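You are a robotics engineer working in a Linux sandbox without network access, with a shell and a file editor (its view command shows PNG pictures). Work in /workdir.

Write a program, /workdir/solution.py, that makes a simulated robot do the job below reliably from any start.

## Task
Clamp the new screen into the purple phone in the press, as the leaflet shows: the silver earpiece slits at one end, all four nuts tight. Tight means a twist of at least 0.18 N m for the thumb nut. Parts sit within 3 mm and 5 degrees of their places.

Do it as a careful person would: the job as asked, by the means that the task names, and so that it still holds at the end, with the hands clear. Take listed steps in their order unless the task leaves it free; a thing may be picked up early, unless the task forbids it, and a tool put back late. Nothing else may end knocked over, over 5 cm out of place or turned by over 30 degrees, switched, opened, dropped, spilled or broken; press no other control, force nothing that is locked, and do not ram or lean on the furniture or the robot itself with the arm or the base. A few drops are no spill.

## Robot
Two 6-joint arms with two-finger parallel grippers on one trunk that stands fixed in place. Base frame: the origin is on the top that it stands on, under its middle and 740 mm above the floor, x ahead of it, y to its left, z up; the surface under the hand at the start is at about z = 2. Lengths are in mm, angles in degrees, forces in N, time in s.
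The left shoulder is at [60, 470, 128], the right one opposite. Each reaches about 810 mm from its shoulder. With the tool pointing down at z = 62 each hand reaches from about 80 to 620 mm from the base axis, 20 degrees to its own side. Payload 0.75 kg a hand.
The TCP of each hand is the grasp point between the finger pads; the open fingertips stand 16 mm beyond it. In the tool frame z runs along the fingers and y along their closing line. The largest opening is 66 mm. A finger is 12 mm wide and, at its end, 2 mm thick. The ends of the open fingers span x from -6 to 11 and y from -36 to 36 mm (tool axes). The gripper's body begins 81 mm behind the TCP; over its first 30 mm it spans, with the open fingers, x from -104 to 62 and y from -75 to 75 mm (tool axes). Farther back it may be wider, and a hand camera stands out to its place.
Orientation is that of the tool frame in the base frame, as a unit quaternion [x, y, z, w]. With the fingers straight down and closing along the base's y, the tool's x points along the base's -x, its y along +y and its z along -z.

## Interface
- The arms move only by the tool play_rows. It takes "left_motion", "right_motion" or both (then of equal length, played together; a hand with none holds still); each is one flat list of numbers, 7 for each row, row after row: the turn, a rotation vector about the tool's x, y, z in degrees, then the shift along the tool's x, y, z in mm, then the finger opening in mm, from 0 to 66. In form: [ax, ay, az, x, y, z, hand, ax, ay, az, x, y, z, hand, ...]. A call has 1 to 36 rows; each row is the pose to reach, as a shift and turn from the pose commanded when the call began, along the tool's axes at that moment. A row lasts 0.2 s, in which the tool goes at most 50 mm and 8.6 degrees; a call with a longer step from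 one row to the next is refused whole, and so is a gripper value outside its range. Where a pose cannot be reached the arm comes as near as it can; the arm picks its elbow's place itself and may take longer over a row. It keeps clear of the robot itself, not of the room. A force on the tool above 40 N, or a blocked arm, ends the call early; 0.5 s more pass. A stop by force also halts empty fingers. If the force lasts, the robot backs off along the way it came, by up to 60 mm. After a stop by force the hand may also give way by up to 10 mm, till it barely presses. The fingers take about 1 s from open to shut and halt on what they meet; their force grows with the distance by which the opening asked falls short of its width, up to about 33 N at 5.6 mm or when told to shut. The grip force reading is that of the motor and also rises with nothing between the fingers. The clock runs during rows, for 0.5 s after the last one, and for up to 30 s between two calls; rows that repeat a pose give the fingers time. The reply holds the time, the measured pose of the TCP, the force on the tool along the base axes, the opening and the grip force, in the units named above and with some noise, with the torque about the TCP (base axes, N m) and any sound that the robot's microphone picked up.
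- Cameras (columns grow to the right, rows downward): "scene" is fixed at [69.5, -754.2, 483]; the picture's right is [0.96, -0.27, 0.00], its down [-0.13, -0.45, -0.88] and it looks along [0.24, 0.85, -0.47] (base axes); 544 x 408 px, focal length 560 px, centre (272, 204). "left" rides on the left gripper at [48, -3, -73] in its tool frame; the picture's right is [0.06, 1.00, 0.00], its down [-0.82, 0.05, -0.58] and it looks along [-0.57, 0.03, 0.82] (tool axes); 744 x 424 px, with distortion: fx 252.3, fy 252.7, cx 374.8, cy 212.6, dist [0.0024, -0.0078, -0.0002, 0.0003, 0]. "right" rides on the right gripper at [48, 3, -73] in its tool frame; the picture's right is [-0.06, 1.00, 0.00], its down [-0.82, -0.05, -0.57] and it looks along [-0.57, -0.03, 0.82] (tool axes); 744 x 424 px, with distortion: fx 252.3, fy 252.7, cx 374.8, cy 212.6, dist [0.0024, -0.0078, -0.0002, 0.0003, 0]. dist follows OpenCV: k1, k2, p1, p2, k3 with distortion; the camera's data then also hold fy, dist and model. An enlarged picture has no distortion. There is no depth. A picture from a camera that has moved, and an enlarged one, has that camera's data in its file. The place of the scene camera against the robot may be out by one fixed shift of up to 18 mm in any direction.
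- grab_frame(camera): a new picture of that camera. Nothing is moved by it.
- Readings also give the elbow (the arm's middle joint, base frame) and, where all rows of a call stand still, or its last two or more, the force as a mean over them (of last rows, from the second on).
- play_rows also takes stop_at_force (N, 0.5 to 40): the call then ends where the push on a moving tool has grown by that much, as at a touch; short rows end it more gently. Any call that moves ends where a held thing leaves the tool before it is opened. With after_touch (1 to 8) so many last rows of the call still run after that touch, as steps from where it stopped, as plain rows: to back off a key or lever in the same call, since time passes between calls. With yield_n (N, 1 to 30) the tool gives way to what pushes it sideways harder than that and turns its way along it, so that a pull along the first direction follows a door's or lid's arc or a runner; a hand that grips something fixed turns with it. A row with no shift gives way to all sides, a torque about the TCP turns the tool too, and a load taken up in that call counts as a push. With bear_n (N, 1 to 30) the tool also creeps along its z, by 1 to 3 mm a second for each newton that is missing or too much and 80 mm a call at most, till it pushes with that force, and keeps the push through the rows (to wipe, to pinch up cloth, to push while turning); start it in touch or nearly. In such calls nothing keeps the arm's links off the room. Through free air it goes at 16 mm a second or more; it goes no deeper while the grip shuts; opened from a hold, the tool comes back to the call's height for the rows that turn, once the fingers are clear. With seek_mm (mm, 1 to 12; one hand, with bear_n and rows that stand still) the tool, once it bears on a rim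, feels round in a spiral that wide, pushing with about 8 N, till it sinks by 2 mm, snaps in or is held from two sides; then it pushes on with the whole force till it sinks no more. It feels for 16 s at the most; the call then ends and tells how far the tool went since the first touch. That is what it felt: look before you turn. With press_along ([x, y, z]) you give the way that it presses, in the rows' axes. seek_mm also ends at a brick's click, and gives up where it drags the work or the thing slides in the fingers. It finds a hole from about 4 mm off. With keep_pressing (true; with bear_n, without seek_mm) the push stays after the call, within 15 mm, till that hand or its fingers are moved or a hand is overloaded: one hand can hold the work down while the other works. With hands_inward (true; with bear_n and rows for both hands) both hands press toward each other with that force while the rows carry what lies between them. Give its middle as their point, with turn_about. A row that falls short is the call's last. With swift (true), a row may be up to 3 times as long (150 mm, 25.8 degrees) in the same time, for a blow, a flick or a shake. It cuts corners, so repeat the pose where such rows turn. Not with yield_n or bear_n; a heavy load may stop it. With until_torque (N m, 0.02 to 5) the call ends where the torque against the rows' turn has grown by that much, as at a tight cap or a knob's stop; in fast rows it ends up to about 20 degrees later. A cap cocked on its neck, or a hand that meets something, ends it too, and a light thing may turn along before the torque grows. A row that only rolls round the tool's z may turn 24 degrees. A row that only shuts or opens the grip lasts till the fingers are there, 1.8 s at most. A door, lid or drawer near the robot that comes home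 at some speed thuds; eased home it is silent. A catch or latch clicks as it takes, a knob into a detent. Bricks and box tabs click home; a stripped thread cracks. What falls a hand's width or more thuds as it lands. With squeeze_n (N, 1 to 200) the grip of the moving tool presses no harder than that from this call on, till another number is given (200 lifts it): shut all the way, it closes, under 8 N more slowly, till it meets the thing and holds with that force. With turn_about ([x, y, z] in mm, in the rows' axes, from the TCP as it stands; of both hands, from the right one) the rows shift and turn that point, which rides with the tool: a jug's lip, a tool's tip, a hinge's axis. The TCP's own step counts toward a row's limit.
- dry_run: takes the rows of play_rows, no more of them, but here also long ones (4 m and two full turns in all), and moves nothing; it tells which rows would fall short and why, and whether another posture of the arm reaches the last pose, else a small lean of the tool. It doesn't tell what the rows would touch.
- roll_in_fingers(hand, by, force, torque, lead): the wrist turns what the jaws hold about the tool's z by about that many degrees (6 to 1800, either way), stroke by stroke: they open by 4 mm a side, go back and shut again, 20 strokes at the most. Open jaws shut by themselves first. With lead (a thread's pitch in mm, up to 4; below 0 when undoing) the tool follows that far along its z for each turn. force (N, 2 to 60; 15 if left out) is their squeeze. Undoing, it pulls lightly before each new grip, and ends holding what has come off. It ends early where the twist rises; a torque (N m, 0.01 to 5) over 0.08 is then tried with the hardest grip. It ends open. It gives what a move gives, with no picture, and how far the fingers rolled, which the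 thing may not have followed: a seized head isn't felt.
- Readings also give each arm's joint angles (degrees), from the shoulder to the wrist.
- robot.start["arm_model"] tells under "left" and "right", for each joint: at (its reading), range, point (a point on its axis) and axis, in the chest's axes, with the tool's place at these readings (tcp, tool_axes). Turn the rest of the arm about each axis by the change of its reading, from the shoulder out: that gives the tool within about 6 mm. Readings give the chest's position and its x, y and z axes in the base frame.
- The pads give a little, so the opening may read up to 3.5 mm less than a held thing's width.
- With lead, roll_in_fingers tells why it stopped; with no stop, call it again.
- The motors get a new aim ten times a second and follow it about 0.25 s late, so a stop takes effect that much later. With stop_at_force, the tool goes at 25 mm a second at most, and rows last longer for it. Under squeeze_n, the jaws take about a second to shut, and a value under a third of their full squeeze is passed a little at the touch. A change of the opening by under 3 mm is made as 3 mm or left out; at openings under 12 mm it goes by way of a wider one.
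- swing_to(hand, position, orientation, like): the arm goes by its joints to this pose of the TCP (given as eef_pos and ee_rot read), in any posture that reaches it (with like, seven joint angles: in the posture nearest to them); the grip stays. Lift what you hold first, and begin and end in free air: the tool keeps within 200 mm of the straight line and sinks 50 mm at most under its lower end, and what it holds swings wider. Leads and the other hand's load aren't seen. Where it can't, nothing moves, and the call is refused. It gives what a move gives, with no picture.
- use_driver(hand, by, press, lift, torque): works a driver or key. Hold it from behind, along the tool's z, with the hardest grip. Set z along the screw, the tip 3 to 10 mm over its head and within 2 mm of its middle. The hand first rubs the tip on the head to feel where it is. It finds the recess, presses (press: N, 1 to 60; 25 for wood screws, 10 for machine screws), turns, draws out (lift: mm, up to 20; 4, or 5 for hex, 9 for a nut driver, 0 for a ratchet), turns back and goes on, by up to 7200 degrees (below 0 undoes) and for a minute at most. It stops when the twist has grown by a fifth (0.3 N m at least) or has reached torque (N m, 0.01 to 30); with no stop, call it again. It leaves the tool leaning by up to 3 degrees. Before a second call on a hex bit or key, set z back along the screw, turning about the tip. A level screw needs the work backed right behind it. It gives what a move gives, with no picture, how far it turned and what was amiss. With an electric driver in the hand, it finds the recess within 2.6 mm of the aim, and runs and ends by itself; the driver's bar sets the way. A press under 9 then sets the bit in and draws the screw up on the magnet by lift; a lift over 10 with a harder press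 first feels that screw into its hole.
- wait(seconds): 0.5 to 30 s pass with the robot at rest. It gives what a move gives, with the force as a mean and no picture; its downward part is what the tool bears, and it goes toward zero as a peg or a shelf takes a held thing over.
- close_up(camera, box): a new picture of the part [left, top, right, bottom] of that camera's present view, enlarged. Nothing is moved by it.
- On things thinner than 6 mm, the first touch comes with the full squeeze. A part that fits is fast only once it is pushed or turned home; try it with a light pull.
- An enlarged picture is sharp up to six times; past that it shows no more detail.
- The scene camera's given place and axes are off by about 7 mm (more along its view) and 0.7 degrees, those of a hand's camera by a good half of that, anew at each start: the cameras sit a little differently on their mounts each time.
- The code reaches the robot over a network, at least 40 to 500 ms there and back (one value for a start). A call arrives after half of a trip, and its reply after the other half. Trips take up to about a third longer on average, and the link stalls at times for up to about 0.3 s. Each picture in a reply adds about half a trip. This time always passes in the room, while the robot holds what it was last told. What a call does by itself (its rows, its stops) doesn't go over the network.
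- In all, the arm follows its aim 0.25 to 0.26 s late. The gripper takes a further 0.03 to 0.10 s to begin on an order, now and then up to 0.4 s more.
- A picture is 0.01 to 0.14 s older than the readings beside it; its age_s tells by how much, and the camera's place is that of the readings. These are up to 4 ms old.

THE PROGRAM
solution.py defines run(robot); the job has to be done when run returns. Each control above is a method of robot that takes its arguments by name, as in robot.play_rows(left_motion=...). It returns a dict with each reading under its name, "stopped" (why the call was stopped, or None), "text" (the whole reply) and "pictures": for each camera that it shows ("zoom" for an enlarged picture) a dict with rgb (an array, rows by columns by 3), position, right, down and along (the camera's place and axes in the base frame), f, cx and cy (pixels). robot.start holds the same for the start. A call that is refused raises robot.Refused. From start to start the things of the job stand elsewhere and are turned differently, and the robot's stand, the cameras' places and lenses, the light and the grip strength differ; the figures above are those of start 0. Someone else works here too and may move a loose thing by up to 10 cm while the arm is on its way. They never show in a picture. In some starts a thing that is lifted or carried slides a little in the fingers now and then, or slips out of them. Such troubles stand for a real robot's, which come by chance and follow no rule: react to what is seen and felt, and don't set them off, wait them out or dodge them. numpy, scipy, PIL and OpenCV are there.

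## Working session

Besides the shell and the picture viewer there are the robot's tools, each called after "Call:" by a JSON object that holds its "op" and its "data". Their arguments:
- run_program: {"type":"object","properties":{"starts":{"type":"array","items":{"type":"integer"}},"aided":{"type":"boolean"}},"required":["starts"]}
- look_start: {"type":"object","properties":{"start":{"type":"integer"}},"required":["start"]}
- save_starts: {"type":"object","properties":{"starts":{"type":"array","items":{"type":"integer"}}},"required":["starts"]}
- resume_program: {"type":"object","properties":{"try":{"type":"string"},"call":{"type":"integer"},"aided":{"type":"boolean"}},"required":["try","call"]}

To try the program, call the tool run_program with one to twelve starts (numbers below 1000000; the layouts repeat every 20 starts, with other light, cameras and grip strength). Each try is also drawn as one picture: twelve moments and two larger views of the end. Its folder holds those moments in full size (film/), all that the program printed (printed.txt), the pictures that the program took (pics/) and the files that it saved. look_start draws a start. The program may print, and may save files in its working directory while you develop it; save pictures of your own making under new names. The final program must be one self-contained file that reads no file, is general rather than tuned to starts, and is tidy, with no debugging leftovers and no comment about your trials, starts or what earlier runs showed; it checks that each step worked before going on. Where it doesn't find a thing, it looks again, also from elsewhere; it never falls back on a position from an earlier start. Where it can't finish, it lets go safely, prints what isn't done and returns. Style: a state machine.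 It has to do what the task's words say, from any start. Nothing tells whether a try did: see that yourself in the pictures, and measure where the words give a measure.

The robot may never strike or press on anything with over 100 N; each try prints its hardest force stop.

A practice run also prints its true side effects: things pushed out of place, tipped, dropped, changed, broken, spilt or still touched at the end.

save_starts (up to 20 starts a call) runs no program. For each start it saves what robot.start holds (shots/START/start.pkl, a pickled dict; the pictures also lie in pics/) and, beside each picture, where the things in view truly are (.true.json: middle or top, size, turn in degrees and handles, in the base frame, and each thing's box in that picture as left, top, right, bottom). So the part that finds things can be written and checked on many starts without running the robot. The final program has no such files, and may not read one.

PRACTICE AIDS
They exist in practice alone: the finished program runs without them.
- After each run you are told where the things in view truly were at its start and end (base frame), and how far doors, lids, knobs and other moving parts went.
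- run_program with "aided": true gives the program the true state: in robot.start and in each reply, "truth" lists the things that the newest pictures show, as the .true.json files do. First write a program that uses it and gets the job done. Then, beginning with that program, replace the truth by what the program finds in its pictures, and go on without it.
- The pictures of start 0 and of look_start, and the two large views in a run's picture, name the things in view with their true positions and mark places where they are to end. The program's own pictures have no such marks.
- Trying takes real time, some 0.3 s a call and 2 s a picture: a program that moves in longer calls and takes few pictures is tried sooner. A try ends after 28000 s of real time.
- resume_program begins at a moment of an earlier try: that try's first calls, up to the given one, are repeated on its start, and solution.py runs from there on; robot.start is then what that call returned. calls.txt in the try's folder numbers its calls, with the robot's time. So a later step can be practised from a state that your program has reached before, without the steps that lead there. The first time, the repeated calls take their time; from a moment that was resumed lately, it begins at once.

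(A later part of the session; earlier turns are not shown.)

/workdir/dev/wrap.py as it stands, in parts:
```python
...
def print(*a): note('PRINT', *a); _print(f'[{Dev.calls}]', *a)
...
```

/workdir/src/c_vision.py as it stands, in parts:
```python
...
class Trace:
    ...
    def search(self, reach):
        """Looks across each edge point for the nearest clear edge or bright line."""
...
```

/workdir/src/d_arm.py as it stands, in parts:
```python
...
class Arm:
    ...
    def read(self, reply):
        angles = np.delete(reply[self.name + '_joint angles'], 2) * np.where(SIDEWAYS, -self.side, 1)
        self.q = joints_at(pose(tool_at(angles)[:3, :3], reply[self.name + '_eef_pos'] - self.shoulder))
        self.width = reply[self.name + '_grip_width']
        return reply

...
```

Call:
{"op": "run_program", "data": {"starts": [20,21,22,23,24,25,26,27,28,29,30,31]}}

```text
start 20: the program ran to its end; ended at 2014 s after 1233 calls; force stops 1, the hardest at 40 N; side effects: none; picture: runs/026_start20/film.png
truly, at the start (base frame, mm): corner stop middle [361.0, 214.0, 8.0], turned -88.0 degrees; corner stop middle [437.0, 104.0, 8.0], turned 122.0 degrees; corner stop middle [480.0, 288.0, 7.0], turned -128.0 degrees; corner stop middle [276.0, 224.0, 8.0], turned 40.0 degrees; base pad middle [365.0, 111.0, 12.0], turned -88.0 degrees; glued phone body middle [344.0, 328.0, 6.0], turned -96.0 degrees; new screen middle [369.0, -32.0, 10.0], turned -88.0 degrees; top pad middle [419.0, -248.0, 6.0], turned 160.0 degrees; pressure plate middle [175.0, -229.0, 20.0], turned -68.0 degrees; nylon spacer middle [444.0, 154.0, 7.0], turned 106.0 degrees; nylon spacer middle [221.0, 287.0, 7.0], turned -163.0 degrees; nylon spacer middle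 [244.0, -113.0, 7.0], turned -107.0 degrees; nylon spacer middle [321.0, -198.0, 7.0], turned -167.0 degrees; thumb nut middle [457.0, 49.0, 9.0], turned -97.0 degrees; thumb nut middle [460.0, -8.0, 9.0], turned -85.0 degrees; thumb nut middle [448.0, -65.0, 9.0], turned -121.0 degrees
truly, at the end (base frame, mm): corner stop middle [220.0, -37.0, 24.0], turned -178.0 degrees; corner stop middle [283.0, -36.0, 24.0], turned -89.0 degrees; corner stop middle [281.0, 93.0, 24.0], turned 2.0 degrees; base pad middle [250.0, 28.0, 20.0], turned -89.0 degrees; glued phone body middle [251.0, 28.0, 27.0], turned -89.0 degrees; new screen middle [251.0, 29.0, 30.0], turned -89.0 degrees; top pad middle [252.0, 31.0, 35.0], turned -89.0 degrees; pressure plate middle [251.0, 27.0, 57.0], turned -89.0 degrees; nylon spacer middle [296.0, 60.0, 54.0], turned 84.0 degrees; nylon spacer middle [204.0, 59.0, 54.0], turned -172.0 degrees; nylon spacer middle [205.0, -6.0, 54.0], turned -94.0 degrees; nylon spacer middle [297.0, -4.0, 54.0], turned -86.0 degrees; thumb nut middle [204.0, 59.0, 66.0], turned -41.0 degrees; thumb nut middle [296.0, 60.0, 66.0], turned -87.0 degrees; thumb nut middle [205.0, -5.0, 66.0], turned 143.0 degrees; thumb nut middle [297.0, -3.0, 66.0], turned -58.0 degrees
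[299] The top pad does not sit well.
[325] The top pad does not sit well.
[350] The top pad does not sit well.
[411] The spacer is not where it should be.
[1059] Setback in tighten: the fingers have no hold on the thumb nut
[1078] Setback in tighten: the fingers have no hold on the thumb nut
[1116] Setback in tighten: the fingers have no hold on the thumb nut
[1233] Done: the screen is clamped and all four nuts are tight.
calls 1233 sim 2014 real 4426 cpu 103

start 21: the program ran to its end; ended at 1495 s after 813 calls; force stops 0; side effects: none; picture: runs/026_start21/film.png
truly, at the start (base frame, mm): corner stop middle [401.0, 170.0, 8.0], turned 142.0 degrees; corner stop middle [116.0, 225.0, 8.0], turned 64.0 degrees; corner stop middle [231.0, 228.0, 8.0], turned -11.0 degrees; corner stop middle [172.0, 273.0, 8.0], turned -92.0 degrees; base pad middle [320.0, 102.0, 12.0], turned -90.0 degrees; glued phone body middle [308.0, 258.0, 6.0], turned -96.0 degrees; new screen middle [315.0, -41.0, 10.0], turned -90.0 degrees; top pad middle [283.0, -244.0, 6.0], turned -82.0 degrees; pressure plate middle [157.0, -213.0, 20.0], turned 105.0 degrees; nylon spacer middle [401.0, 7.0, 7.0], turned 16.0 degrees; nylon spacer middle [171.0, 226.0, 7.0], turned -106.0 degrees; nylon spacer middle [215.0, 178.0, 7.0], turned 154.0 degrees; nylon spacer middle [373.0, 241.0, 7.0], turned 36.0 degrees; thumb nut middle [399.0, 79.0, 9.0], turned -95.0 degrees; thumb nut middle [257.0, -142.0, 9.0], turned -86.0 degrees; thumb nut middle [393.0, -66.0, 9.0], turned -103.0 degrees
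truly, at the end (base frame, mm): corner stop middle [169.0, -34.0, 24.0], turned 179.0 degrees; corner stop middle [169.0, 94.0, 24.0], turned 90.0 degrees; corner stop middle [231.0, 94.0, 24.0], turned 0.0 degrees; corner stop middle [232.0, -34.0, 24.0], turned -90.0 degrees; base pad middle [200.0, 30.0, 21.0], turned -90.0 degrees; glued phone body middle [200.0, 30.0, 27.0], turned -90.0 degrees; new screen middle [200.0, 30.0, 30.0], turned -90.0 degrees; top pad middle [200.0, 27.0, 35.0], turned -90.0 degrees; pressure plate middle [200.0, 31.0, 57.0], turned 90.0 degrees; nylon spacer middle [246.0, -2.0, 54.0], turned -39.0 degrees; nylon spacer middle [246.0, 63.0, 54.0], turned -154.0 degrees; nylon spacer middle [154.0, 61.0, 55.0], turned 142.0 degrees; nylon spacer middle [154.0, -2.0, 54.0], turned 78.0 degrees; thumb nut middle [154.0, 62.0, 72.0], turned -18.0 degrees; thumb nut middle [194.0, -81.0, 14.0], turned -178.0 degrees; thumb nut middle [154.0, -2.0, 72.0], turned -165.0 degrees
[292] The top pad does not sit well.
[328] Setback in align: the pressure plate is not seen in the fingers
[333] Setback in align: the pressure plate is not seen in the fingers
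[338] Setback in align: the pressure plate is not seen in the fingers
[343] Setback in align: the pressure plate is not seen in the fingers
[487] Setback in bring: the right arm was stopped: stopped in row 5 (right hand): the held thing left the tool; the commanded pose is now the measured one
[489] The thumb nut is not where it should be.
[813] Not done: 1 x thumb nut to place, 4 x thumb nut to tighten.
calls 813 sim 1495 real 2388 cpu 93

start 22: the program ran to its end; ended at 1745 s after 1060 calls; force stops 0; side effects: none; picture: runs/026_start22/film.png
truly, at the start (base frame, mm): corner stop middle [234.0, 175.0, 8.0], turned -46.0 degrees; corner stop middle [178.0, 213.0, 8.0], turned 15.0 degrees; corner stop middle [291.0, 187.0, 8.0], turned -31.0 degrees; corner stop middle [226.0, 279.0, 8.0], turned -154.0 degrees; base pad middle [370.0, 102.0, 12.0], turned -90.0 degrees; glued phone body middle [355.0, 252.0, 6.0], turned -90.0 degrees; new screen middle [370.0, -42.0, 10.0], turned -90.0 degrees; top pad middle [370.0, -185.0, 6.0], turned -90.0 degrees; pressure plate middle [226.0, -248.0, 20.0], turned 41.0 degrees; nylon spacer middle [275.0, 294.0, 7.0], turned -141.0 degrees; nylon spacer middle [428.0, 158.0, 7.0], turned 115.0 degrees; nylon spacer middle [440.0, 224.0, 7.0], turned -173.0 degrees; nylon spacer middle [415.0, 338.0, 7.0], turned -163.0 degrees; thumb nut middle [439.0, 37.0, 9.0], turned 131.0 degrees; thumb nut middle [449.0, -29.0, 9.0], turned -35.0 degrees; thumb nut middle [434.0, -178.0, 9.0], turned -71.0 degrees
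truly, at the end (base frame, mm): corner stop middle [281.0, -34.0, 24.0], turned -90.0 degrees; corner stop middle [281.0, 94.0, 24.0], turned -1.0 degrees; corner stop middle [218.0, -35.0, 24.0], turned 180.0 degrees; corner stop middle [219.0, 94.0, 24.0], turned 90.0 degrees; base pad middle [250.0, 30.0, 20.0], turned -90.0 degrees; glued phone body middle [250.0, 31.0, 27.0], turned -90.0 degrees; new screen middle [250.0, 31.0, 30.0], turned -90.0 degrees; top pad middle [249.0, 28.0, 35.0], turned -90.0 degrees; pressure plate middle [249.0, 29.0, 57.0], turned 90.0 degrees; nylon spacer middle [204.0, 62.0, 54.0], turned -173.0 degrees; nylon spacer middle [204.0, -2.0, 54.0], turned -146.0 degrees; nylon spacer middle [296.0, -2.0, 54.0], turned 77.0 degrees; nylon spacer middle [296.0, 62.0, 54.0], turned 128.0 degrees; thumb nut middle [204.0, 62.0, 66.0], turned 137.0 degrees; thumb nut middle [296.0, 62.0, 66.0], turned 136.0 degrees; thumb nut middle [296.0, -2.0, 66.0], turned -54.0 degrees
[270] The top pad does not sit well.
[294] The top pad does not sit well.
[315] The top pad does not sit well.
[339] The top pad does not sit well.
[366] The top pad does not sit well.
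[570] Setback in bring: the right arm was stopped: stopped in row 4 (right hand): the held thing left the tool; the commanded pose is now the measured one
[572] The thumb nut is not where it should be.
[614] Setback in align: the right arm cannot reach a pose
[625] Setback in align: the right arm cannot reach a pose
[630] Setback in align: the right arm cannot reach a pose
[635] Setback in align: the right arm cannot reach a pose
[1060] Done: the screen is clamped and all four nuts are tight.
calls 1060 sim 1745 real 3943 cpu 63

start 23: the program ran to its end; ended at 572 s after 298 calls; force stops 0; side effects: none; picture: runs/026_start23/film.png
truly, at the start (base frame, mm): corner stop middle [328.0, 293.0, 8.0], turned 89.0 degrees; corner stop middle [190.0, 284.0, 8.0], turned -52.0 degrees; corner stop middle [229.0, 447.0, 7.0], turned 94.0 degrees; corner stop middle [206.0, 363.0, 8.0], turned 140.0 degrees; base pad middle [370.0, 202.0, 12.0], turned -90.0 degrees; glued phone body middle [428.0, 436.0, 6.0], turned 100.0 degrees; new screen middle [374.0, 51.0, 10.0], turned -89.0 degrees; top pad middle [430.0, -185.0, 6.0], turned 143.0 degrees; pressure plate middle [241.0, -147.0, 20.0], turned -13.0 degrees; nylon spacer middle [254.0, 392.0, 7.0], turned 173.0 degrees; nylon spacer middle [431.0, 205.0, 7.0], turned 163.0 degrees; nylon spacer middle [260.0, 322.0, 7.0], turned -76.0 degrees; nylon spacer middle [286.0, 263.0, 7.0], turned 3.0 degrees; thumb nut middle [461.0, 86.0, 9.0], turned -92.0 degrees; thumb nut middle [324.0, -42.0, 9.0], turned -87.0 degrees; thumb nut middle [454.0, -17.0, 9.0], turned -84.0 degrees
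truly, at the end (base frame, mm): corner stop middle [281.0, 194.0, 24.0], turned 0.0 degrees; corner stop middle [281.0, 66.0, 24.0], turned -90.0 degrees; corner stop middle [219.0, 65.0, 24.0], turned -180.0 degrees; corner stop middle [219.0, 195.0, 24.0], turned 90.0 degrees; base pad middle [250.0, 130.0, 21.0], turned -90.0 degrees; glued phone body middle [375.0, 181.0, 12.0], turned -102.0 degrees; new screen middle [374.0, 51.0, 10.0], turned -89.0 degrees; top pad middle [430.0, -185.0, 6.0], turned 143.0 degrees; pressure plate middle [241.0, -147.0, 20.0], turned -13.0 degrees; nylon spacer middle [254.0, 392.0, 7.0], turned 173.0 degrees; nylon spacer middle [431.0, 205.0, 7.0], turned 163.0 degrees; nylon spacer middle [260.0, 322.0, 7.0], turned -76.0 degrees; nylon spacer middle [286.0, 263.0, 7.0], turned 3.0 degrees; thumb nut middle [461.0, 86.0, 9.0], turned -92.0 degrees; thumb nut middle [324.0, -42.0, 9.0], turned -87.0 degrees; thumb nut middle [454.0, -17.0, 9.0], turned -84.0 degrees
[226] Setback in bring: the left arm was stopped: stopped in row 27 (left hand): the held thing left the tool; the commanded pose is now the measured one
[228] The phone is not where it should be.
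[298] Not done: 1 x phone to place, 1 x screen to place, 1 x top pad to place, 1 x pressure plate to place, 4 x spacer to place, 4 x thumb nut to place, 4 x thumb nut to tighten.
calls 298 sim 572 real 980 cpu 79

start 24: the program ran to its end; ended at 1894 s after 1030 calls; force stops 1, the hardest at 40 N; side effects: none; picture: runs/026_start24/film.png
truly, at the start (base frame, mm): corner stop middle [170.0, -82.0, 8.0], turned 51.0 degrees; corner stop middle [154.0, 323.0, 8.0], turned 61.0 degrees; corner stop middle [212.0, 365.0, 8.0], turned 105.0 degrees; base pad middle [317.0, 158.0, 12.0], turned -86.0 degrees; glued phone body middle [317.0, 334.0, 6.0], turned -75.0 degrees; new screen middle [320.0, 8.0, 10.0], turned -90.0 degrees; top pad middle [423.0, -210.0, 6.0], turned 156.0 degrees; pressure plate middle [175.0, -199.0, 20.0], turned 105.0 degrees; nylon spacer middle [108.0, 236.0, 6.0], turned 44.0 degrees; nylon spacer middle [407.0, 365.0, 7.0], turned 160.0 degrees; nylon spacer middle [386.0, 164.0, 7.0], turned 23.0 degrees; nylon spacer middle [410.0, 212.0, 7.0], turned -157.0 degrees; thumb nut middle [401.0, 43.0, 9.0], turned -63.0 degrees; thumb nut middle [342.0, -91.0, 9.0], turned -99.0 degrees; thumb nut middle [379.0, -43.0, 9.0], turned -79.0 degrees; thumb nut middle [400.0, -109.0, 9.0], turned -90.0 degrees
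truly, at the end (base frame, mm): corner stop middle [233.0, 138.0, 24.0], turned 5.0 degrees; corner stop middle [181.0, 4.0, 24.0], turned -175.0 degrees; corner stop middle [170.0, 133.0, 24.0], turned 95.0 degrees; corner stop middle [243.0, 9.0, 24.0], turned -85.0 degrees; base pad middle [207.0, 72.0, 20.0], turned -85.0 degrees; glued phone body middle [207.0, 71.0, 27.0], turned -85.0 degrees; new screen middle [207.0, 72.0, 30.0], turned -85.0 degrees; top pad middle [208.0, 70.0, 35.0], turned -85.0 degrees; pressure plate middle [207.0, 70.0, 57.0], turned 95.0 degrees; nylon spacer middle [159.0, 98.0, 54.0], turned 72.0 degrees; nylon spacer middle [250.0, 107.0, 54.0], turned -15.0 degrees; nylon spacer middle [163.0, 36.0, 54.0], turned 147.0 degrees; nylon spacer middle [255.0, 44.0, 54.0], turned 171.0 degrees; thumb nut middle [158.0, 99.0, 66.0], turned -47.0 degrees; thumb nut middle [164.0, 35.0, 66.0], turned -137.0 degrees; thumb nut middle [255.0, 43.0, 66.0], turned -162.0 degrees
[209] Setback in bring: the left arm was stopped: stopped in row 7 (left hand): the held thing left the tool; the commanded pose is now the measured one
[211] The phone is not where it should be.
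[235] Setback in align: the left arm was stopped: stopped in row 5 (left hand): the held thing left the tool; the commanded pose is now the measured one
[239] The phone is not where it should be.
[832] Setback in tighten: the fingers have no hold on the thumb nut
[858] Setback in tighten: the fingers have no hold on the thumb nut
[877] Setback in tighten: the fingers have no hold on the thumb nut
[895] Setback in tighten: the fingers have no hold on the thumb nut
[950] Setback in tighten: the fingers have no hold on the thumb nut
[969] Setback in tighten: the fingers have no hold on the thumb nut
[990] Setback in tighten: the fingers have no hold on the thumb nut
[1030] Not done: 3 x thumb nut to tighten.
calls 1030 sim 1894 real 4945 cpu 74

start 25: the program ran to its end; ended at 953 s after 520 calls; force stops 0; side effects: none; picture: runs/026_start25/film.png
truly, at the start (base frame, mm): corner stop middle [209.0, 170.0, 8.0], turned 90.0 degrees; corner stop middle [436.0, 254.0, 8.0], turned 171.0 degrees; corner stop middle [186.0, 282.0, 8.0], turned 50.0 degrees; corner stop middle [250.0, 249.0, 8.0], turned 22.0 degrees; base pad middle [370.0, 102.0, 12.0], turned -90.0 degrees; glued phone body middle [355.0, 252.0, 6.0], turned -90.0 degrees; new screen middle [370.0, -45.0, 10.0], turned -88.0 degrees; top pad middle [434.0, -250.0, 6.0], turned 163.0 degrees; pressure plate middle [218.0, -238.0, 20.0], turned 170.0 degrees; nylon spacer middle [262.0, 346.0, 6.0], turned 167.0 degrees; nylon spacer middle [258.0, 192.0, 7.0], turned 24.0 degrees; nylon spacer middle [156.0, 136.0, 6.0], turned 141.0 degrees; nylon spacer middle [434.0, 179.0, 7.0], turned -29.0 degrees; thumb nut middle [439.0, 107.0, 9.0], turned -98.0 degrees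; thumb nut middle [334.0, -170.0, 9.0], turned -55.0 degrees; thumb nut middle [439.0, -30.0, 9.0], turned -121.0 degrees
truly, at the end (base frame, mm): corner stop middle [282.0, -34.0, 24.0], turned -90.0 degrees; corner stop middle [219.0, 94.0, 24.0], turned 90.0 degrees; corner stop middle [219.0, -34.0, 24.0], turned -180.0 degrees; corner stop middle [281.0, 94.0, 24.0], turned 0.0 degrees; base pad middle [250.0, 30.0, 21.0], turned -90.0 degrees; glued phone body middle [251.0, 30.0, 27.0], turned -90.0 degrees; new screen middle [250.0, 31.0, 30.0], turned -90.0 degrees; top pad middle [250.0, 28.0, 35.0], turned -90.0 degrees; pressure plate middle [250.0, 30.0, 57.0], turned -90.0 degrees; nylon spacer middle [204.0, 62.0, 54.0], turned 106.0 degrees; nylon spacer middle [296.0, 62.0, 54.0], turned -29.0 degrees; nylon spacer middle [203.0, -2.0, 54.0], turned -129.0 degrees; nylon spacer middle [297.0, -3.0, 55.0], turned -133.0 degrees; thumb nut middle [204.0, 62.0, 72.0], turned -45.0 degrees; thumb nut middle [237.0, -11.0, 56.0], turned -156.0 degrees; thumb nut middle [204.0, -2.0, 72.0], turned 45.0 degrees
[133] The corner stop is not where it should be.
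[444] The thumb nut is not where it should be.
[520] Not done: 1 x thumb nut to place, 4 x thumb nut to tighten.
calls 520 sim 952 real 1640 cpu 29

start 26: the program ran to its end; ended at 2193 s after 1132 calls; force stops 0; side effects: none; picture: runs/026_start26/film.png
truly, at the start (base frame, mm): corner stop middle [248.0, 238.0, 8.0], turned 2.0 degrees; corner stop middle [247.0, 337.0, 8.0], turned 14.0 degrees; corner stop middle [196.0, 401.0, 7.0], turned -159.0 degrees; corner stop middle [163.0, 350.0, 8.0], turned 7.0 degrees; base pad middle [367.0, 162.0, 12.0], turned -95.0 degrees; glued phone body middle [316.0, 319.0, 6.0], turned 84.0 degrees; new screen middle [370.0, -2.0, 10.0], turned -93.0 degrees; top pad middle [398.0, -155.0, 6.0], turned 89.0 degrees; pressure plate middle [182.0, -110.0, 20.0], turned 171.0 degrees; nylon spacer middle [176.0, 253.0, 7.0], turned 145.0 degrees; nylon spacer middle [388.0, 263.0, 7.0], turned -65.0 degrees; nylon spacer middle [158.0, 4.0, 6.0], turned -118.0 degrees; nylon spacer middle [441.0, 251.0, 7.0], turned -101.0 degrees; thumb nut middle [448.0, 127.0, 9.0], turned -76.0 degrees; thumb nut middle [454.0, 0.0, 9.0], turned -165.0 degrees; thumb nut middle [322.0, -135.0, 9.0], turned -80.0 degrees
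truly, at the end (base frame, mm): corner stop middle [281.0, 144.0, 24.0], turned 1.0 degrees; corner stop middle [219.0, 15.0, 24.0], turned 179.0 degrees; corner stop middle [281.0, 15.0, 24.0], turned -90.0 degrees; base pad middle [251.0, 80.0, 20.0], turned -90.0 degrees; glued phone body middle [251.0, 79.0, 27.0], turned -90.0 degrees; new screen middle [251.0, 79.0, 30.0], turned -90.0 degrees; top pad middle [250.0, 80.0, 35.0], turned 90.0 degrees; pressure plate middle [249.0, 80.0, 57.0], turned 91.0 degrees; nylon spacer middle [205.0, 112.0, 54.0], turned 143.0 degrees; nylon spacer middle [296.0, 112.0, 54.0], turned -149.0 degrees; nylon spacer middle [296.0, 48.0, 54.0], turned 8.0 degrees; nylon spacer middle [204.0, 48.0, 54.0], turned 7.0 degrees; thumb nut middle [204.0, 112.0, 66.0], turned 21.0 degrees; thumb nut middle [296.0, 112.0, 66.0], turned 127.0 degrees; thumb nut middle [204.0, 48.0, 66.0], turned -97.0 degrees; thumb nut middle [296.0, 48.0, 66.0], turned -162.0 degrees
[114] Setback in insert: the corner stop does not go in
[189] Setback in insert: the corner stop does not go in
[275] Setback in bring: the left arm was stopped: stopped in row 17 (left hand): the held thing left the tool; the commanded pose is now the measured one
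[277] The phone is not where it should be.
[656] Setback in insert: the thumb nut does not go in
[673] Setback in insert: the thumb nut does not go in
[1132] Done: the screen is clamped and all four nuts are tight.
calls 1132 sim 2193 real 4768 cpu 68

start 27: the program ran to its end; ended at 1708 s after 1021 calls; force stops 0; side effects: none; picture: runs/026_start27/film.png
truly, at the start (base frame, mm): corner stop middle [116.0, 352.0, 8.0], turned 15.0 degrees; corner stop middle [248.0, 297.0, 8.0], turned -16.0 degrees; corner stop middle [357.0, 353.0, 8.0], turned -81.0 degrees; base pad middle [320.0, 202.0, 12.0], turned -90.0 degrees; glued phone body middle [266.0, 432.0, 6.0], turned -172.0 degrees; new screen middle [320.0, 58.0, 10.0], turned -90.0 degrees; top pad middle [416.0, -182.0, 6.0], turned 162.0 degrees; pressure plate middle [135.0, -100.0, 20.0], turned -18.0 degrees; nylon spacer middle [345.0, 307.0, 7.0], turned 3.0 degrees; nylon spacer middle [397.0, 400.0, 7.0], turned -21.0 degrees; nylon spacer middle [342.0, -109.0, 7.0], turned 100.0 degrees; nylon spacer middle [182.0, 328.0, 7.0], turned -16.0 degrees; thumb nut middle [390.0, 140.0, 9.0], turned -166.0 degrees; thumb nut middle [381.0, 85.0, 9.0], turned -21.0 degrees; thumb nut middle [405.0, -10.0, 9.0], turned -24.0 degrees; thumb nut middle [382.0, -58.0, 9.0], turned -81.0 degrees
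truly, at the end (base frame, mm): corner stop middle [245.0, 49.0, 24.0], turned -95.0 degrees; corner stop middle [252.0, 178.0, 24.0], turned -3.0 degrees; corner stop middle [182.0, 54.0, 24.0], turned 176.0 degrees; corner stop middle [190.0, 182.0, 24.0], turned 86.0 degrees; base pad middle [217.0, 116.0, 20.0], turned -93.0 degrees; glued phone body middle [218.0, 115.0, 27.0], turned -93.0 degrees; new screen middle [218.0, 115.0, 30.0], turned -93.0 degrees; top pad middle [217.0, 119.0, 35.0], turned -94.0 degrees; pressure plate middle [217.0, 115.0, 57.0], turned -94.0 degrees; nylon spacer middle [265.0, 145.0, 54.0], turned 26.0 degrees; nylon spacer middle [174.0, 150.0, 54.0], turned -110.0 degrees; nylon spacer middle [170.0, 87.0, 54.0], turned 76.0 degrees; nylon spacer middle [261.0, 81.0, 54.0], turned -162.0 degrees; thumb nut middle [265.0, 145.0, 66.0], turned 146.0 degrees; thumb nut middle [173.0, 151.0, 66.0], turned -9.0 degrees; thumb nut middle [261.0, 81.0, 66.0], turned -86.0 degrees
[268] The top pad does not sit well.
[290] The top pad does not sit well.
[336] The spacer is not where it should be.
[770] Setback in tighten: the fingers have no hold on the thumb nut
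[779] Setback in tighten: the fingers have no hold on the thumb nut
[788] Setback in tighten: the fingers have no hold on the thumb nut
[797] Setback in tighten: the fingers have no hold on the thumb nut
[807] Setback in tighten: the fingers have no hold on the thumb nut
[816] Setback in tighten: the fingers have no hold on the thumb nut
[825] Setback in tighten: the fingers have no hold on the thumb nut
[834] Setback in tighten: the fingers have no hold on the thumb nut
[843] Setback in tighten: the fingers have no hold on the thumb nut
[890] Setback in tighten: the fingers have no hold on the thumb nut
[899] Setback in tighten: the fingers have no hold on the thumb nut
[907] Setback in tighten: the fingers have no hold on the thumb nut
[916] Setback in tighten: the fingers have no hold on the thumb nut
[924] Setback in tighten: the fingers have no hold on the thumb nut
[943] Setback in tighten: the fingers have no hold on the thumb nut
[961] Setback in tighten: the fingers have no hold on the thumb nut
[971] Setback in tighten: the fingers have no hold on the thumb nut
[980] Setback in tighten: the fingers have no hold on the thumb nut
[1021] Not done: 1 x thumb nut to tighten.
calls 1021 sim 1708 real 4131 cpu 61

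start 28: the program ran to its end; ended at 1948 s after 1136 calls; force stops 0; side effects: none; picture: runs/026_start28/film.png
truly, at the start (base frame, mm): corner stop middle [479.0, 280.0, 7.0], turned -125.0 degrees; corner stop middle [162.0, 220.0, 8.0], turned -52.0 degrees; corner stop middle [290.0, 317.0, 8.0], turned -19.0 degrees; corner stop middle [257.0, 201.0, 8.0], turned 148.0 degrees; base pad middle [370.0, 102.0, 12.0], turned -90.0 degrees; glued phone body middle [380.0, 273.0, 6.0], turned -104.0 degrees; new screen middle [370.0, -42.0, 10.0], turned -90.0 degrees; top pad middle [352.0, -225.0, 6.0], turned 88.0 degrees; pressure plate middle [228.0, -243.0, 20.0], turned 76.0 degrees; nylon spacer middle [162.0, 328.0, 7.0], turned 122.0 degrees; nylon spacer middle [309.0, 164.0, 7.0], turned 114.0 degrees; nylon spacer middle [155.0, 112.0, 6.0], turned -159.0 degrees; nylon spacer middle [435.0, 147.0, 7.0], turned 100.0 degrees; thumb nut middle [454.0, 83.0, 9.0], turned 126.0 degrees; thumb nut middle [452.0, -37.0, 9.0], turned -79.0 degrees; thumb nut middle [458.0, -96.0, 9.0], turned -80.0 degrees
truly, at the end (base frame, mm): corner stop middle [218.0, -34.0, 24.0], turned -178.0 degrees; corner stop middle [282.0, 94.0, 24.0], turned 3.0 degrees; corner stop middle [282.0, -34.0, 24.0], turned -93.0 degrees; corner stop middle [218.0, 94.0, 24.0], turned 88.0 degrees; base pad middle [252.0, 30.0, 20.0], turned -90.0 degrees; glued phone body middle [252.0, 30.0, 27.0], turned -90.0 degrees; new screen middle [252.0, 31.0, 30.0], turned -90.0 degrees; top pad middle [249.0, 33.0, 35.0], turned 90.0 degrees; pressure plate middle [249.0, 31.0, 57.0], turned 90.0 degrees; nylon spacer middle [295.0, -2.0, 54.0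], turned -53.0 degrees; nylon spacer middle [204.0, -2.0, 54.0], turned -90.0 degrees; nylon spacer middle [296.0, 62.0, 54.0], turned 75.0 degrees; thumb nut middle [204.0, 62.0, 66.0], turned 136.0 degrees; thumb nut middle [296.0, -2.0, 66.0], turned -146.0 degrees; thumb nut middle [296.0, 62.0, 66.0], turned -178.0 degrees; thumb nut middle [204.0, -2.0, 66.0], turned -127.0 degrees
[268] The screen does not sit well.
[277] Setback in grasp: the fingers did not close on the screen
[310] The top pad does not sit well.
[336] The top pad does not sit well.
[363] The top pad does not sit well.
[389] The top pad does not sit well.
[414] The top pad does not sit well.
[441] The top pad does not sit well.
[497] Setback in insert: the pressure plate does not go in
[649] Setback in insert: the thumb nut does not go in
[1136] Done: the screen is clamped and all four nuts are tight.
calls 1136 sim 1948 real 3970 cpu 84

start 29: the program ran to its end; ended at 1817 s after 1178 calls; force stops 0; side effects: none; picture: runs/026_start29/film.png
truly, at the start (base frame, mm): corner stop middle [229.0, 214.0, 8.0], turned -9.0 degrees; corner stop middle [169.0, 230.0, 8.0], turned -170.0 degrees; corner stop middle [380.0, 309.0, 8.0], turned -59.0 degrees; corner stop middle [265.0, 278.0, 8.0], turned -111.0 degrees; base pad middle [370.0, 102.0, 12.0], turned -90.0 degrees; glued phone body middle [391.0, 220.0, 6.0], turned 1.0 degrees; new screen middle [369.0, -42.0, 10.0], turned -89.0 degrees; top pad middle [380.0, -205.0, 6.0], turned -94.0 degrees; pressure plate middle [155.0, -197.0, 19.0], turned -15.0 degrees; nylon spacer middle [323.0, 295.0, 7.0], turned 53.0 degrees; nylon spacer middle [169.0, 304.0, 7.0], turned -55.0 degrees; nylon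 spacer middle [432.0, 102.0, 7.0], turned -118.0 degrees; nylon spacer middle [428.0, 140.0, 7.0], turned 8.0 degrees; thumb nut middle [436.0, 16.0, 9.0], turned -97.0 degrees; thumb nut middle [427.0, -42.0, 9.0], turned -93.0 degrees; thumb nut middle [437.0, -93.0, 9.0], turned -95.0 degrees
truly, at the end (base frame, mm): corner stop middle [283.0, 88.0, 24.0], turned 5.0 degrees; corner stop middle [221.0, 82.0, 24.0], turned 96.0 degrees; corner stop middle [295.0, -41.0, 24.0], turned -84.0 degrees; corner stop middle [233.0, -47.0, 24.0], turned -174.0 degrees; base pad middle [258.0, 20.0, 20.0], turned -84.0 degrees; glued phone body middle [257.0, 21.0, 27.0], turned -85.0 degrees; new screen middle [257.0, 20.0, 30.0], turned -85.0 degrees; top pad middle [258.0, 18.0, 35.0], turned -84.0 degrees; pressure plate middle [258.0, 20.0, 57.0], turned -85.0 degrees; nylon spacer middle [307.0, -7.0, 54.0], turned 177.0 degrees; nylon spacer middle [215.0, -15.0, 54.0], turned 19.0 degrees; nylon spacer middle [300.0, 57.0, 54.0], turned -21.0 degrees; thumb nut middle [301.0, 57.0, 66.0], turned 18.0 degrees; thumb nut middle [215.0, -16.0, 66.0], turned -125.0 degrees; thumb nut middle [209.0, 48.0, 66.0], turned 53.0 degrees; thumb nut middle [307.0, -7.0, 66.0], turned -145.0 degrees
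[301] The top pad does not sit well.
[325] The top pad does not sit well.
[880] Setback in tighten: the fingers have no hold on the thumb nut
[1107] Setback in tighten: the fingers have no hold on the thumb nut
[1135] Setback in tighten: the fingers have no hold on the thumb nut
[1178] Not done: 1 x thumb nut to tighten.
calls 1178 sim 1817 real 4144 cpu 57

start 30: the program ran to its end; ended at 2952 s after 1519 calls; force stops 3, the hardest at 40 N; side effects: none; picture: runs/026_start30/film.png
truly, at the start (base frame, mm): corner stop middle [154.0, -61.0, 8.0], turned 108.0 degrees; corner stop middle [399.0, 196.0, 8.0], turned 37.0 degrees; corner stop middle [267.0, 267.0, 8.0], turned -147.0 degrees; corner stop middle [131.0, 269.0, 8.0], turned 71.0 degrees; base pad middle [324.0, 154.0, 12.0], turned -88.0 degrees; glued phone body middle [292.0, 376.0, 6.0], turned -79.0 degrees; new screen middle [320.0, 8.0, 10.0], turned -90.0 degrees; top pad middle [312.0, -191.0, 6.0], turned -97.0 degrees; pressure plate middle [136.0, -198.0, 20.0], turned -56.0 degrees; nylon spacer middle [389.0, 303.0, 7.0], turned 145.0 degrees; nylon spacer middle [380.0, 352.0, 7.0], turned 163.0 degrees; nylon spacer middle [200.0, 325.0, 7.0], turned 149.0 degrees; nylon spacer middle [382.0, -213.0, 7.0], turned -136.0 degrees; thumb nut middle [388.0, 78.0, 9.0], turned -156.0 degrees; thumb nut middle [411.0, -4.0, 9.0], turned -90.0 degrees; thumb nut middle [382.0, -62.0, 9.0], turned -45.0 degrees
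truly, at the end (base frame, mm): corner stop middle [172.0, 144.0, 24.0], turned 89.0 degrees; corner stop middle [234.0, 15.0, 24.0], turned -91.0 degrees; corner stop middle [171.0, 15.0, 24.0], turned 179.0 degrees; corner stop middle [235.0, 143.0, 24.0], turned 1.0 degrees; base pad middle [204.0, 80.0, 20.0], turned -90.0 degrees; glued phone body middle [204.0, 79.0, 27.0], turned -90.0 degrees; top pad middle [203.0, 78.0, 35.0], turned -91.0 degrees; pressure plate middle [202.0, 79.0, 57.0], turned -90.0 degrees; nylon spacer middle [250.0, 111.0, 54.0], turned 126.0 degrees; nylon spacer middle [158.0, 111.0, 54.0], turned 95.0 degrees; nylon spacer middle [250.0, 47.0, 54.0], turned -12.0 degrees; nylon spacer middle [157.0, 47.0, 54.0], turned -117.0 degrees; thumb nut middle [157.0, 112.0, 66.0], turned -122.0 degrees; thumb nut middle [249.0, 111.0, 66.0], turned 111.0 degrees; thumb nut middle [157.0, 48.0, 66.0], turned -90.0 degrees; thumb nut middle [249.0, 47.0, 66.0], turned 58.0 degrees
 nut
[1019] Setback in tighten: the fingers have no hold on the thumb nut
[1028] Setback in tighten: the fingers have no hold on the thumb nut
[1037] Setback in tighten: the fingers have no hold on the thumb nut
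[1065] Setback in tighten: the fingers have no hold on the thumb nut
[1074] Setback in tighten: the fingers have no hold on the thumb nut
[1082] Setback in tighten: the fingers have no hold on the thumb nut
[1098] Setback in tighten: the fingers have no hold on the thumb nut
[1108] Setback in tighten: the fingers have no hold on the thumb nut
[1116] Setback in tighten: the fingers have no hold on the thumb nut
[1126] Setback in tighten: the fingers have no hold on the thumb nut
[1143] Setback in tighten: the fingers have no hold on the thumb nut
[1151] Setback in tighten: the fingers have no hold on the thumb nut
[1160] Setback in tighten: the fingers have no hold on the thumb nut
[1189] Setback in tighten: the fingers have no hold on the thumb nut
[1198] Setback in tighten: the fingers have no hold on the thumb nut
[1209] Setback in tighten: the fingers have no hold on the thumb nut
[1219] Setback in tighten: the fingers have no hold on the thumb nut
[1237] Setback in tighten: the fingers have no hold on the thumb nut
[1254] Setback in tighten: the fingers have no hold on the thumb nut
[1273] Setback in tighten: the fingers have no hold on the thumb nut
[1283] Setback in tighten: the fingers have no hold on the thumb nut
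[1313] Setback in tighten: the fingers have no hold on the thumb nut
[1322] Setback in tighten: the fingers have no hold on the thumb nut
[1331] Setback in tighten: the fingers have no hold on the thumb nut
[1348] Setback in tighten: the fingers have no hold on the thumb nut
[1356] Setback in tighten: the fingers have no hold on the thumb nut
[1364] Setback in tighten: the fingers have no hold on the thumb nut
[1383] Setback in tighten: the fingers have no hold on the thumb nut
[1393] Setback in tighten: the fingers have no hold on the thumb nut
[1420] Setback in tighten: the fingers have no hold on the thumb nut
[1448] Setback in tighten: the fingers have no hold on the thumb nut
[1467] Setback in tighten: the fingers have no hold on the thumb nut
[1477] Setback in tighten: the fingers have no hold on the thumb nut
[1487] Setback in tighten: the fingers have no hold on the thumb nut
[1515] Setback in tighten: the fingers have no hold on the thumb nut
[1519] Not done: 2 x thumb nut to tighten.
calls 1519 sim 2952 real 6723 cpu 90

start 31: the program ran to its end; ended at 2526 s after 1269 calls; force stops 0; side effects: none; picture: runs/026_start31/film.png
truly, at the start (base frame, mm): corner stop middle [402.0, 309.0, 8.0], turned -169.0 degrees; corner stop middle [257.0, 386.0, 8.0], turned 45.0 degrees; corner stop middle [159.0, 318.0, 7.0], turned 82.0 degrees; corner stop middle [249.0, 278.0, 8.0], turned -134.0 degrees; base pad middle [370.0, 202.0, 12.0], turned -90.0 degrees; glued phone body middle [354.0, 429.0, 6.0], turned -91.0 degrees; new screen middle [370.0, 58.0, 10.0], turned -90.0 degrees; top pad middle [426.0, -186.0, 6.0], turned -179.0 degrees; pressure plate middle [214.0, -131.0, 20.0], turned 171.0 degrees; nylon spacer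 middle [316.0, 295.0, 7.0], turned 115.0 degrees; nylon spacer middle [267.0, -35.0, 7.0], turned 55.0 degrees; nylon spacer middle [424.0, 426.0, 7.0], turned -105.0 degrees; nylon spacer middle [430.0, 213.0, 7.0], turned 44.0 degrees; thumb nut middle [435.0, 96.0, 9.0], turned -90.0 degrees; thumb nut middle [447.0, 35.0, 9.0], turned -86.0 degrees; thumb nut middle [390.0, -41.0, 9.0], turned -74.0 degrees
truly, at the end (base frame, mm): corner stop middle [219.0, 195.0, 24.0], turned 90.0 degrees; corner stop middle [282.0, 195.0, 24.0], turned -1.0 degrees; corner stop middle [218.0, 66.0, 24.0], turned -180.0 degrees; corner stop middle [282.0, 66.0, 24.0], turned -90.0 degrees; base pad middle [250.0, 130.0, 20.0], turned -90.0 degrees; glued phone body middle [250.0, 131.0, 27.0], turned -90.0 degrees; new screen middle [250.0, 131.0, 30.0], turned -90.0 degrees; top pad middle [250.0, 132.0, 35.0], turned -90.0 degrees; pressure plate middle [251.0, 129.0, 57.0], turned -90.0 degrees; nylon spacer middle [204.0, 98.0, 54.0], turned 167.0 degrees; nylon spacer middle [296.0, 161.0, 54.0], turned 18.0 degrees; nylon spacer middle [205.0, 162.0, 54.0], turned -146.0 degrees; nylon spacer middle [295.0, 97.0, 54.0], turned -134.0 degrees; thumb nut middle [204.0, 162.0, 66.0], turned -131.0 degrees; thumb nut middle [296.0, 162.0, 66.0], turned -97.0 degrees; thumb nut middle [204.0, 98.0, 66.0], turned 35.0 degrees
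[297] The top pad does not sit well.
[324] The top pad does not sit well.
[555] Setback in align: the right arm cannot reach a pose
[564] Setback in align: the press is not seen where it stood
[569] Setback in align: the right arm cannot reach a pose
[574] Setback in align: the right arm cannot reach a pose
[1269] Not done: 2 x thumb nut to tighten.
calls 1269 sim 2526 real 5321 cpu 66
```

```bash
cd /workdir; cat > dev/t_nut.py <<'E'
import sys,re,glob
for r in sys.argv[1:]:
    L=open(glob.glob(f'/workdir/runs/{r}*')[0]+'/notes.txt').read().splitlines(); print('==',r); out=''
    for l in L:
        if 'STATE tighten' in l: out+='\n T'+l.split()[0]+' '
        m=re.search(r'NUT (\d) height (\S+) .* strokes (\d+)',l)
        if m: out+=f' | n{m[1]} h{m[2]}'
        m=re.search(r'roll \[(\S+?)\.? .*until_torque.* q5 (\S+) (\S+) lag (\S+) at .* T \[.*, (\S+)\] F \[(.*)\] w (\S+) ?(.*)',l)
        if m: out+=f" {float(m[3])-float(m[2]):.0f}° T{m[5]}"+('' if not m[8] else 'L' if 'left the' in m[8] else 'S')
        if 'Setback' in l and 'hold' in l: out+=' X'
    print(out[:int(2600)])
E
python3 dev/t_nut.py 026_start22 026_start26; grep -m3 "roll.*until_torque.*stopped" runs/026_start22/notes.txt | cut -c1-400
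```

```text
== 026_start22
 | n0 h5.59 318° T0.03 | n0 h4.7 305° T0.08 | n0 h3.61 325° T0.1 | n0 h2.86 305° T0.14 | n0 h2.02 327° T0.1 | n0 h1.21 305° T0.09 | n2 h5.22 300° T0.1 | n2 h4.72 323° T0.1 | n2 h3.99 307° T0.09 | n2 h3.0 324° T0.14 | n2 h2.23 307° T0.1 | n2 h1.19 324° T0.12 | n1 h5.34 326° T0.12 | n1 h4.44 326° T0.12 | n1 h3.65 305° T0.09 | n1 h2.66 328° T0.11 | n1 h1.75 306° T0.09 | n1 h0.91 289° T0.07 | n3 h5.4 320° T0.08 | n3 h5.41 321° T0.06 | n3 h4.83 306° T0.13 | n3 h3.91 323° T0.08 | n3 h3.07 307° T0.08 | n3 h2.05 326° T0.1 | n3 h1.41 306° T0.11 | n3 h0.13
 T[850  | n0 h0.53 90° T0.1 | n2 h0.45 90° T0.12 | n1 h0.3 90° T0.09 | n3 h0.44 89° T0.09
 T[885  | n0 h0.37 89° T0.08 | n2 h0.07 90° T0.13 | n1 h-0.02 90° T0.1 | n3 h0.36 89° T0.11
 T[919  | n0 h-0.08 89° T0.13 | n2 h-0.23 89° T0.11 | n1 h-0.06 89° T0.16 | n3 h-0.27 89° T0.09
 T[952  | n0 h-0.36 90° T0.09 | n2 h-0.22 62° T-0.07S | n1 h-0.7 72° T-0.35S | n3 h-0.26 89° T0.04
 T[989  | n0 h-0.48 24° T-0.28S | n2 h-0.56 17° T-0.08S | n1 h-0.57 5° T-0.12S | n3 h-0.16 26° T-0.29S
 T[1024  | n0 h-0.58 24° T-0.27S | n2 h-0.55 3° T-0.08S | n1 h-0.57 3° T-0.07S | n3 h-0.64 24° T-0.3S
== 026_start26
 | n0 h5.52 311° T0.11 | n0 h4.56 324° T0.09 | n0 h3.54 306° T0.08 | n0 h2.74 324° T0.07 | n0 h1.96 306° T0.09 | n0 h1.36 324° T0.07 | n0 h0.21 | n2 h5.22 325° T0.1 | n2 h4.47 307° T0.1 | n2 h3.69 326° T0.1 | n2 h2.57 307° T0.08 | n2 h1.78 325° T0.14 | n2 h1.0 307° T0.06 | n1 h5.53 322° T0.09 | n1 h4.38 300° T0.11 | n1 h3.47 306° T0.1 | n1 h2.77 326° T0.11 | n1 h1.83 306° T0.09 | n1 h1.05 324° T0.09 | n3 h5.42 315° T0.12 | n3 h4.73 324° T0.07 | n3 h3.59 307° T0.08 | n3 h2.85 328° T0.11 | n3 h1.84 306° T0.14 | n3 h1.09 324° T0.1
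 T[870  | n0 h0.34 90° T0.15 | n2 h0.08 90° T0.14 | n1 h0.1 90° T0.17 | n3 h0.33 90° T0.12
 T[905  | n0 h-0.16 90° T0.11 | n2 h-0.12 90° T0.1 | n1 h0.06 89° T0.14 | n3 h-0.07 89° T0.16
 T[939  | n0 h-0.34 89° T0.09 | n2 h-0.19 89° T0.26 | n1 h-0.34 90° T0.16 | n3 h-0.34 89° T0.09
 T[974  | n0 h-0.56 47° T-0.25S | n2 h-0.3 40° T-0.25S | n1 h-0.57 48° T-0.22S | n3 h-0.63 56° T-0.29S
 T[1015  | n0 h-0.47 25° T-0.34S | n2 h-0.69 16° T-0.26S | n1 h-0.62 27° T-0.24S | n3 h-0.78 11° T-0.34S
 T[1052  | n0 h-0.56 28° T-0.14S | n2 h-0.99 13° T-0.22S | n1 h-0.71 27° T-0.2S | n3 h-0.35 11° T-0.24S
 T[1092  | n0 h-0.63 24° T-0.3S | n2 h-0.59 10° T-0.2S | n1 h-0.64 11° T-0.22S | n3 h-0.54 10° T-0.2S
[967 1603]   roll [90  5] {'dip': 0.7, 'until_torque': 0.22} q5 -136.0 -74.4 lag None at [206.7  -1.7  55.8] T [0.05, -0.1, -0.07] F [-0.1, 0.7, -0.4] w 23.1 stopped in row 15 (left hand): the torque grew by the amount asked; the commanded pose is now the measured one
[978 1623]   roll [90  5] {'dip': 0.7, 'until_torque': 0.22} q5 -137.0 -64.7 lag None at [207.6  62.3  54.8] T [0.03, -0.04, -0.35] F [1.0, -0.8, 0.7] w 23.1 stopped in row 18 (left hand): the torque grew by the amount asked; the commanded pose is now the measured one
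[995 1654]   roll [90  5] {'dip': 0.7, 'until_torque': 0.22} q5 -156.0 -131.5 lag None at [299.7  63.6  53.8] T [0.04, 0.12, -0.28] F [1.7, -1.7, 1.0] w 23.1 stopped in row 9 (left hand): the torque grew by the amount asked; the commanded pose is now the measured one
```

```bash
cd /workdir && awk '/^\[7[5-8][0-9] /' runs/026_start27/notes.txt | grep -v "STATE\|  press" | cut -c1-250 | head -40
```

```text
[750 1211]   PRESS q1.00 n36 [-0.05 -0.03  0.    0.72 -0.44  0.56]
[751 1212]   fingers (0,) {'squeeze_n': 200} w 23.2 grip 24.3
[752 1220]   roll [90  5] {'dip': 0.7, 'until_torque': 0.22} q5 -164.0 -75.3 lag 0.78 at [145.7 164.9  55.3] T [0.01, -0.01, 0.25] F [-5.0, 1.4, 5.5] w 23.5 
[753 1221]   fingers (38.0,) {} w 38.4 grip 0.0
[754 1222]   roll [-90] {} q5 -75.0 -164.6 lag -0.82 at [145.6 165.1  55.5] T [0.04, 0.06, -0.05] F [0.9, -1.7, 0.1] w 38.4 
[755 1226]   move l 10 to [240.4 102.   87.6] dq [ 10.2  13.  -24.2   0.6  10.7   7.1] miss [-0.06 -0.05  0.27 -0.57 -0.04  0.47] F [-1.6, 2.2, -0.3] w 38.4
[756 1226]   locate thumb nut q0.96 n104 [242.54 101.08  59.69] gap [ 0.14 -0.06 11.99  1.6  -0.99 -0.49] tilt 0.1
[758 1229]   hover 2 miss [-0.08  0.16  0.08  0.32  0.43  0.6 ] trim [-0.14  0.   -0.03  0.24  0.21 -0.26] F [-0.4, -1.0, 2.4]
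[758 1229]   NUT 3 height 0.19 press [197.16 131.4 ] strokes 0 round 1
[759 1229]   PRESS q1.00 n33 [ 0.14  0.   -0.14 -0.27  1.13  0.71]
[760 1230]   fingers (0,) {'squeeze_n': 200} w 23.0 grip 25.4
[761 1237]   roll [90  5] {'dip': 0.7, 'until_torque': 0.22} q5 -139.0 -49.8 lag 0.85 at [243.1 101.5  56.5] T [-0.02, -0.02, 0.41] F [-1.5, 0.9, 0.3] w 23.2 
[762 1238]   fingers (38.0,) {} w 38.4 grip 0.0
[763 1240]   roll [-90] {} q5 -50.0 -139.0 lag -0.86 at [242.6 102.   56.7] T [0.02, 0.0, -0.08] F [1.1, -0.8, 0.7] w 38.4 
[764 1243]   move l 9 to [241.4 163.6  86.1] dq [  4.2 -11.7  10.2   0.5   1.3 -13.8] miss [ 0.23  0.24 -0.56 -0.99 -0.09 -0.36] F [-1.9, 1.7, -1.2] w 38.4
[765 1243]   locate thumb nut q1.00 n108 [241.73 165.25  59.36] gap [ 0.13 -0.01 -9.75 -0.71  1.58 -0.14] tilt 0.1
[767 1246]   hover 2 miss [-0.06 -0.09  0.21  0.15 -0.53  0.37] trim [-0.24 -0.18  0.13  0.19 -0.01 -0.47] F [-0.7, 0.2, 2.4]
[767 1246]   NUT 0 height -0.14 press [196.45 132.98] strokes 0 round 2
[768 1246]   PRESS q0.94 n31 [ 0.    0.03  0.15 -0.39 -0.15  0.43]
[769 1248]   fingers (0,) {'squeeze_n': 200} w 23.7 grip 24.9
[770 1255] ODD play_rows {'stopped': 'stopped in row 20 (left hand): the held thing left the tool; the commanded pose is now the measured one', 'stopped in row 20 (left hand)': 'the held thing left the tool; the commanded pose is now the measured one
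[770 1255]   roll [90  5] {'dip': 0.7, 'until_torque': 0.22} q5 -143.0 -54.0 lag None at [226.1 168.9  56.2] T [0.03, 0.02, -0.09] F [1.2, -0.2, 0.6] w 0.0 stopped in row 20 (left hand): the held thing left the tool; the commanded pose is now the mea
[770 1255] PRINT Setback in tighten: the fingers have no hold on the thumb nut
[771 1256]   fingers (37.0,) {} w 37.0 grip 0.0
[773 1259]   move l 4 to [225.  170.1  75.5] dq [ 0.  -1.8 -2.   0.   3.8 -0.1] miss [ 0.2   0.27 -0.04 -1.02  1.11 -0.7 ] F [-1.5, 1.7, -0.8] w 37.0
[774 1264]   move l 22 to [241.6 165.3  85.4] dq [  1.3  -0.3  -2.    1.4  -0.4 -98.8] miss [-0.03  0.09 -0.16 -0.08  0.04 -0.96] F [0.5, -0.4, -1.7] w 37.0
[775 1264]   locate thumb nut q0.99 n107 [245.04 162.24  58.92] gap [  0.16  -0.06 -10.93   3.31  -3.    -0.44] tilt 0.2
[776 1266]   hover 1 miss [-0.18 -0.09 -0.06 -0.09  0.15 -0.11] trim [-0.26 -0.08 -0.09  0.23  0.22 -0.57] F [-0.3, -0.7, 2.6]
[776 1266]   NUT 0 height -0.58 press [199.76 129.97] strokes 0 round 3
[777 1266]   PRESS q0.94 n30 [-0.11 -0.04 -0.8  -2.06  1.62 -0.76]
[778 1268]   fingers (0,) {'squeeze_n': 200} w 23.7 grip 24.8
[779 1275] ODD play_rows {'stopped': 'stopped in row 20 (left hand): the torque grew by the amount asked; the commanded pose is now the measured one', 'stopped in row 20 (left hand)': 'the torque grew by the amount asked; the commanded pose is now th
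[779 1275]   roll [90  5] {'dip': 0.7, 'until_torque': 0.22} q5 -142.0 -55.4 lag None at [226.3 165.3  54.9] T [0.11, 0.01, -0.13] F [0.0, -1.2, 2.1] w 6.7 stopped in row 20 (left hand): the torque grew by the amount asked; the commanded pose is now 
[779 1275] PRINT Setback in tighten: the fingers have no hold on the thumb nut
[780 1276]   fingers (37.0,) {} w 36.6 grip 0.1
[782 1279]   move l 4 to [227.9 166.5  74.6] dq [ 0.  -1.8 -2.   0.   3.7 -0.1] miss [-0.01 -0.17 -0.16  0.43  0.36 -0.24] F [-1.0, 0.8, -0.3] w 36.8
[783 1285]   move l 22 to [245.7 162.3  85.2] dq [  1.5  -0.1  -2.3   1.2   0.2 -97.1] miss [ 0.06  0.14 -0.05  0.67  0.1  -0.71] F [0.0, 0.9, -0.6] w 36.8
[784 1285]   locate thumb nut q0.96 n104 [245.25 162.08  59.25] gap [  0.2    0.04 -13.84   0.22  -0.16   0.32] tilt 0.2
[785 1286]   hover 1 miss [ 0.17 -0.12 -0.06 -0.42 -0.47 -0.18] trim [-0.11 -0.18 -0.01  0.07  0.17 -0.4 ] F [0.3, -0.9, 1.9]
[785 1286]   NUT 0 height -0.25 press [199.97 129.81] strokes 0 round 4
```

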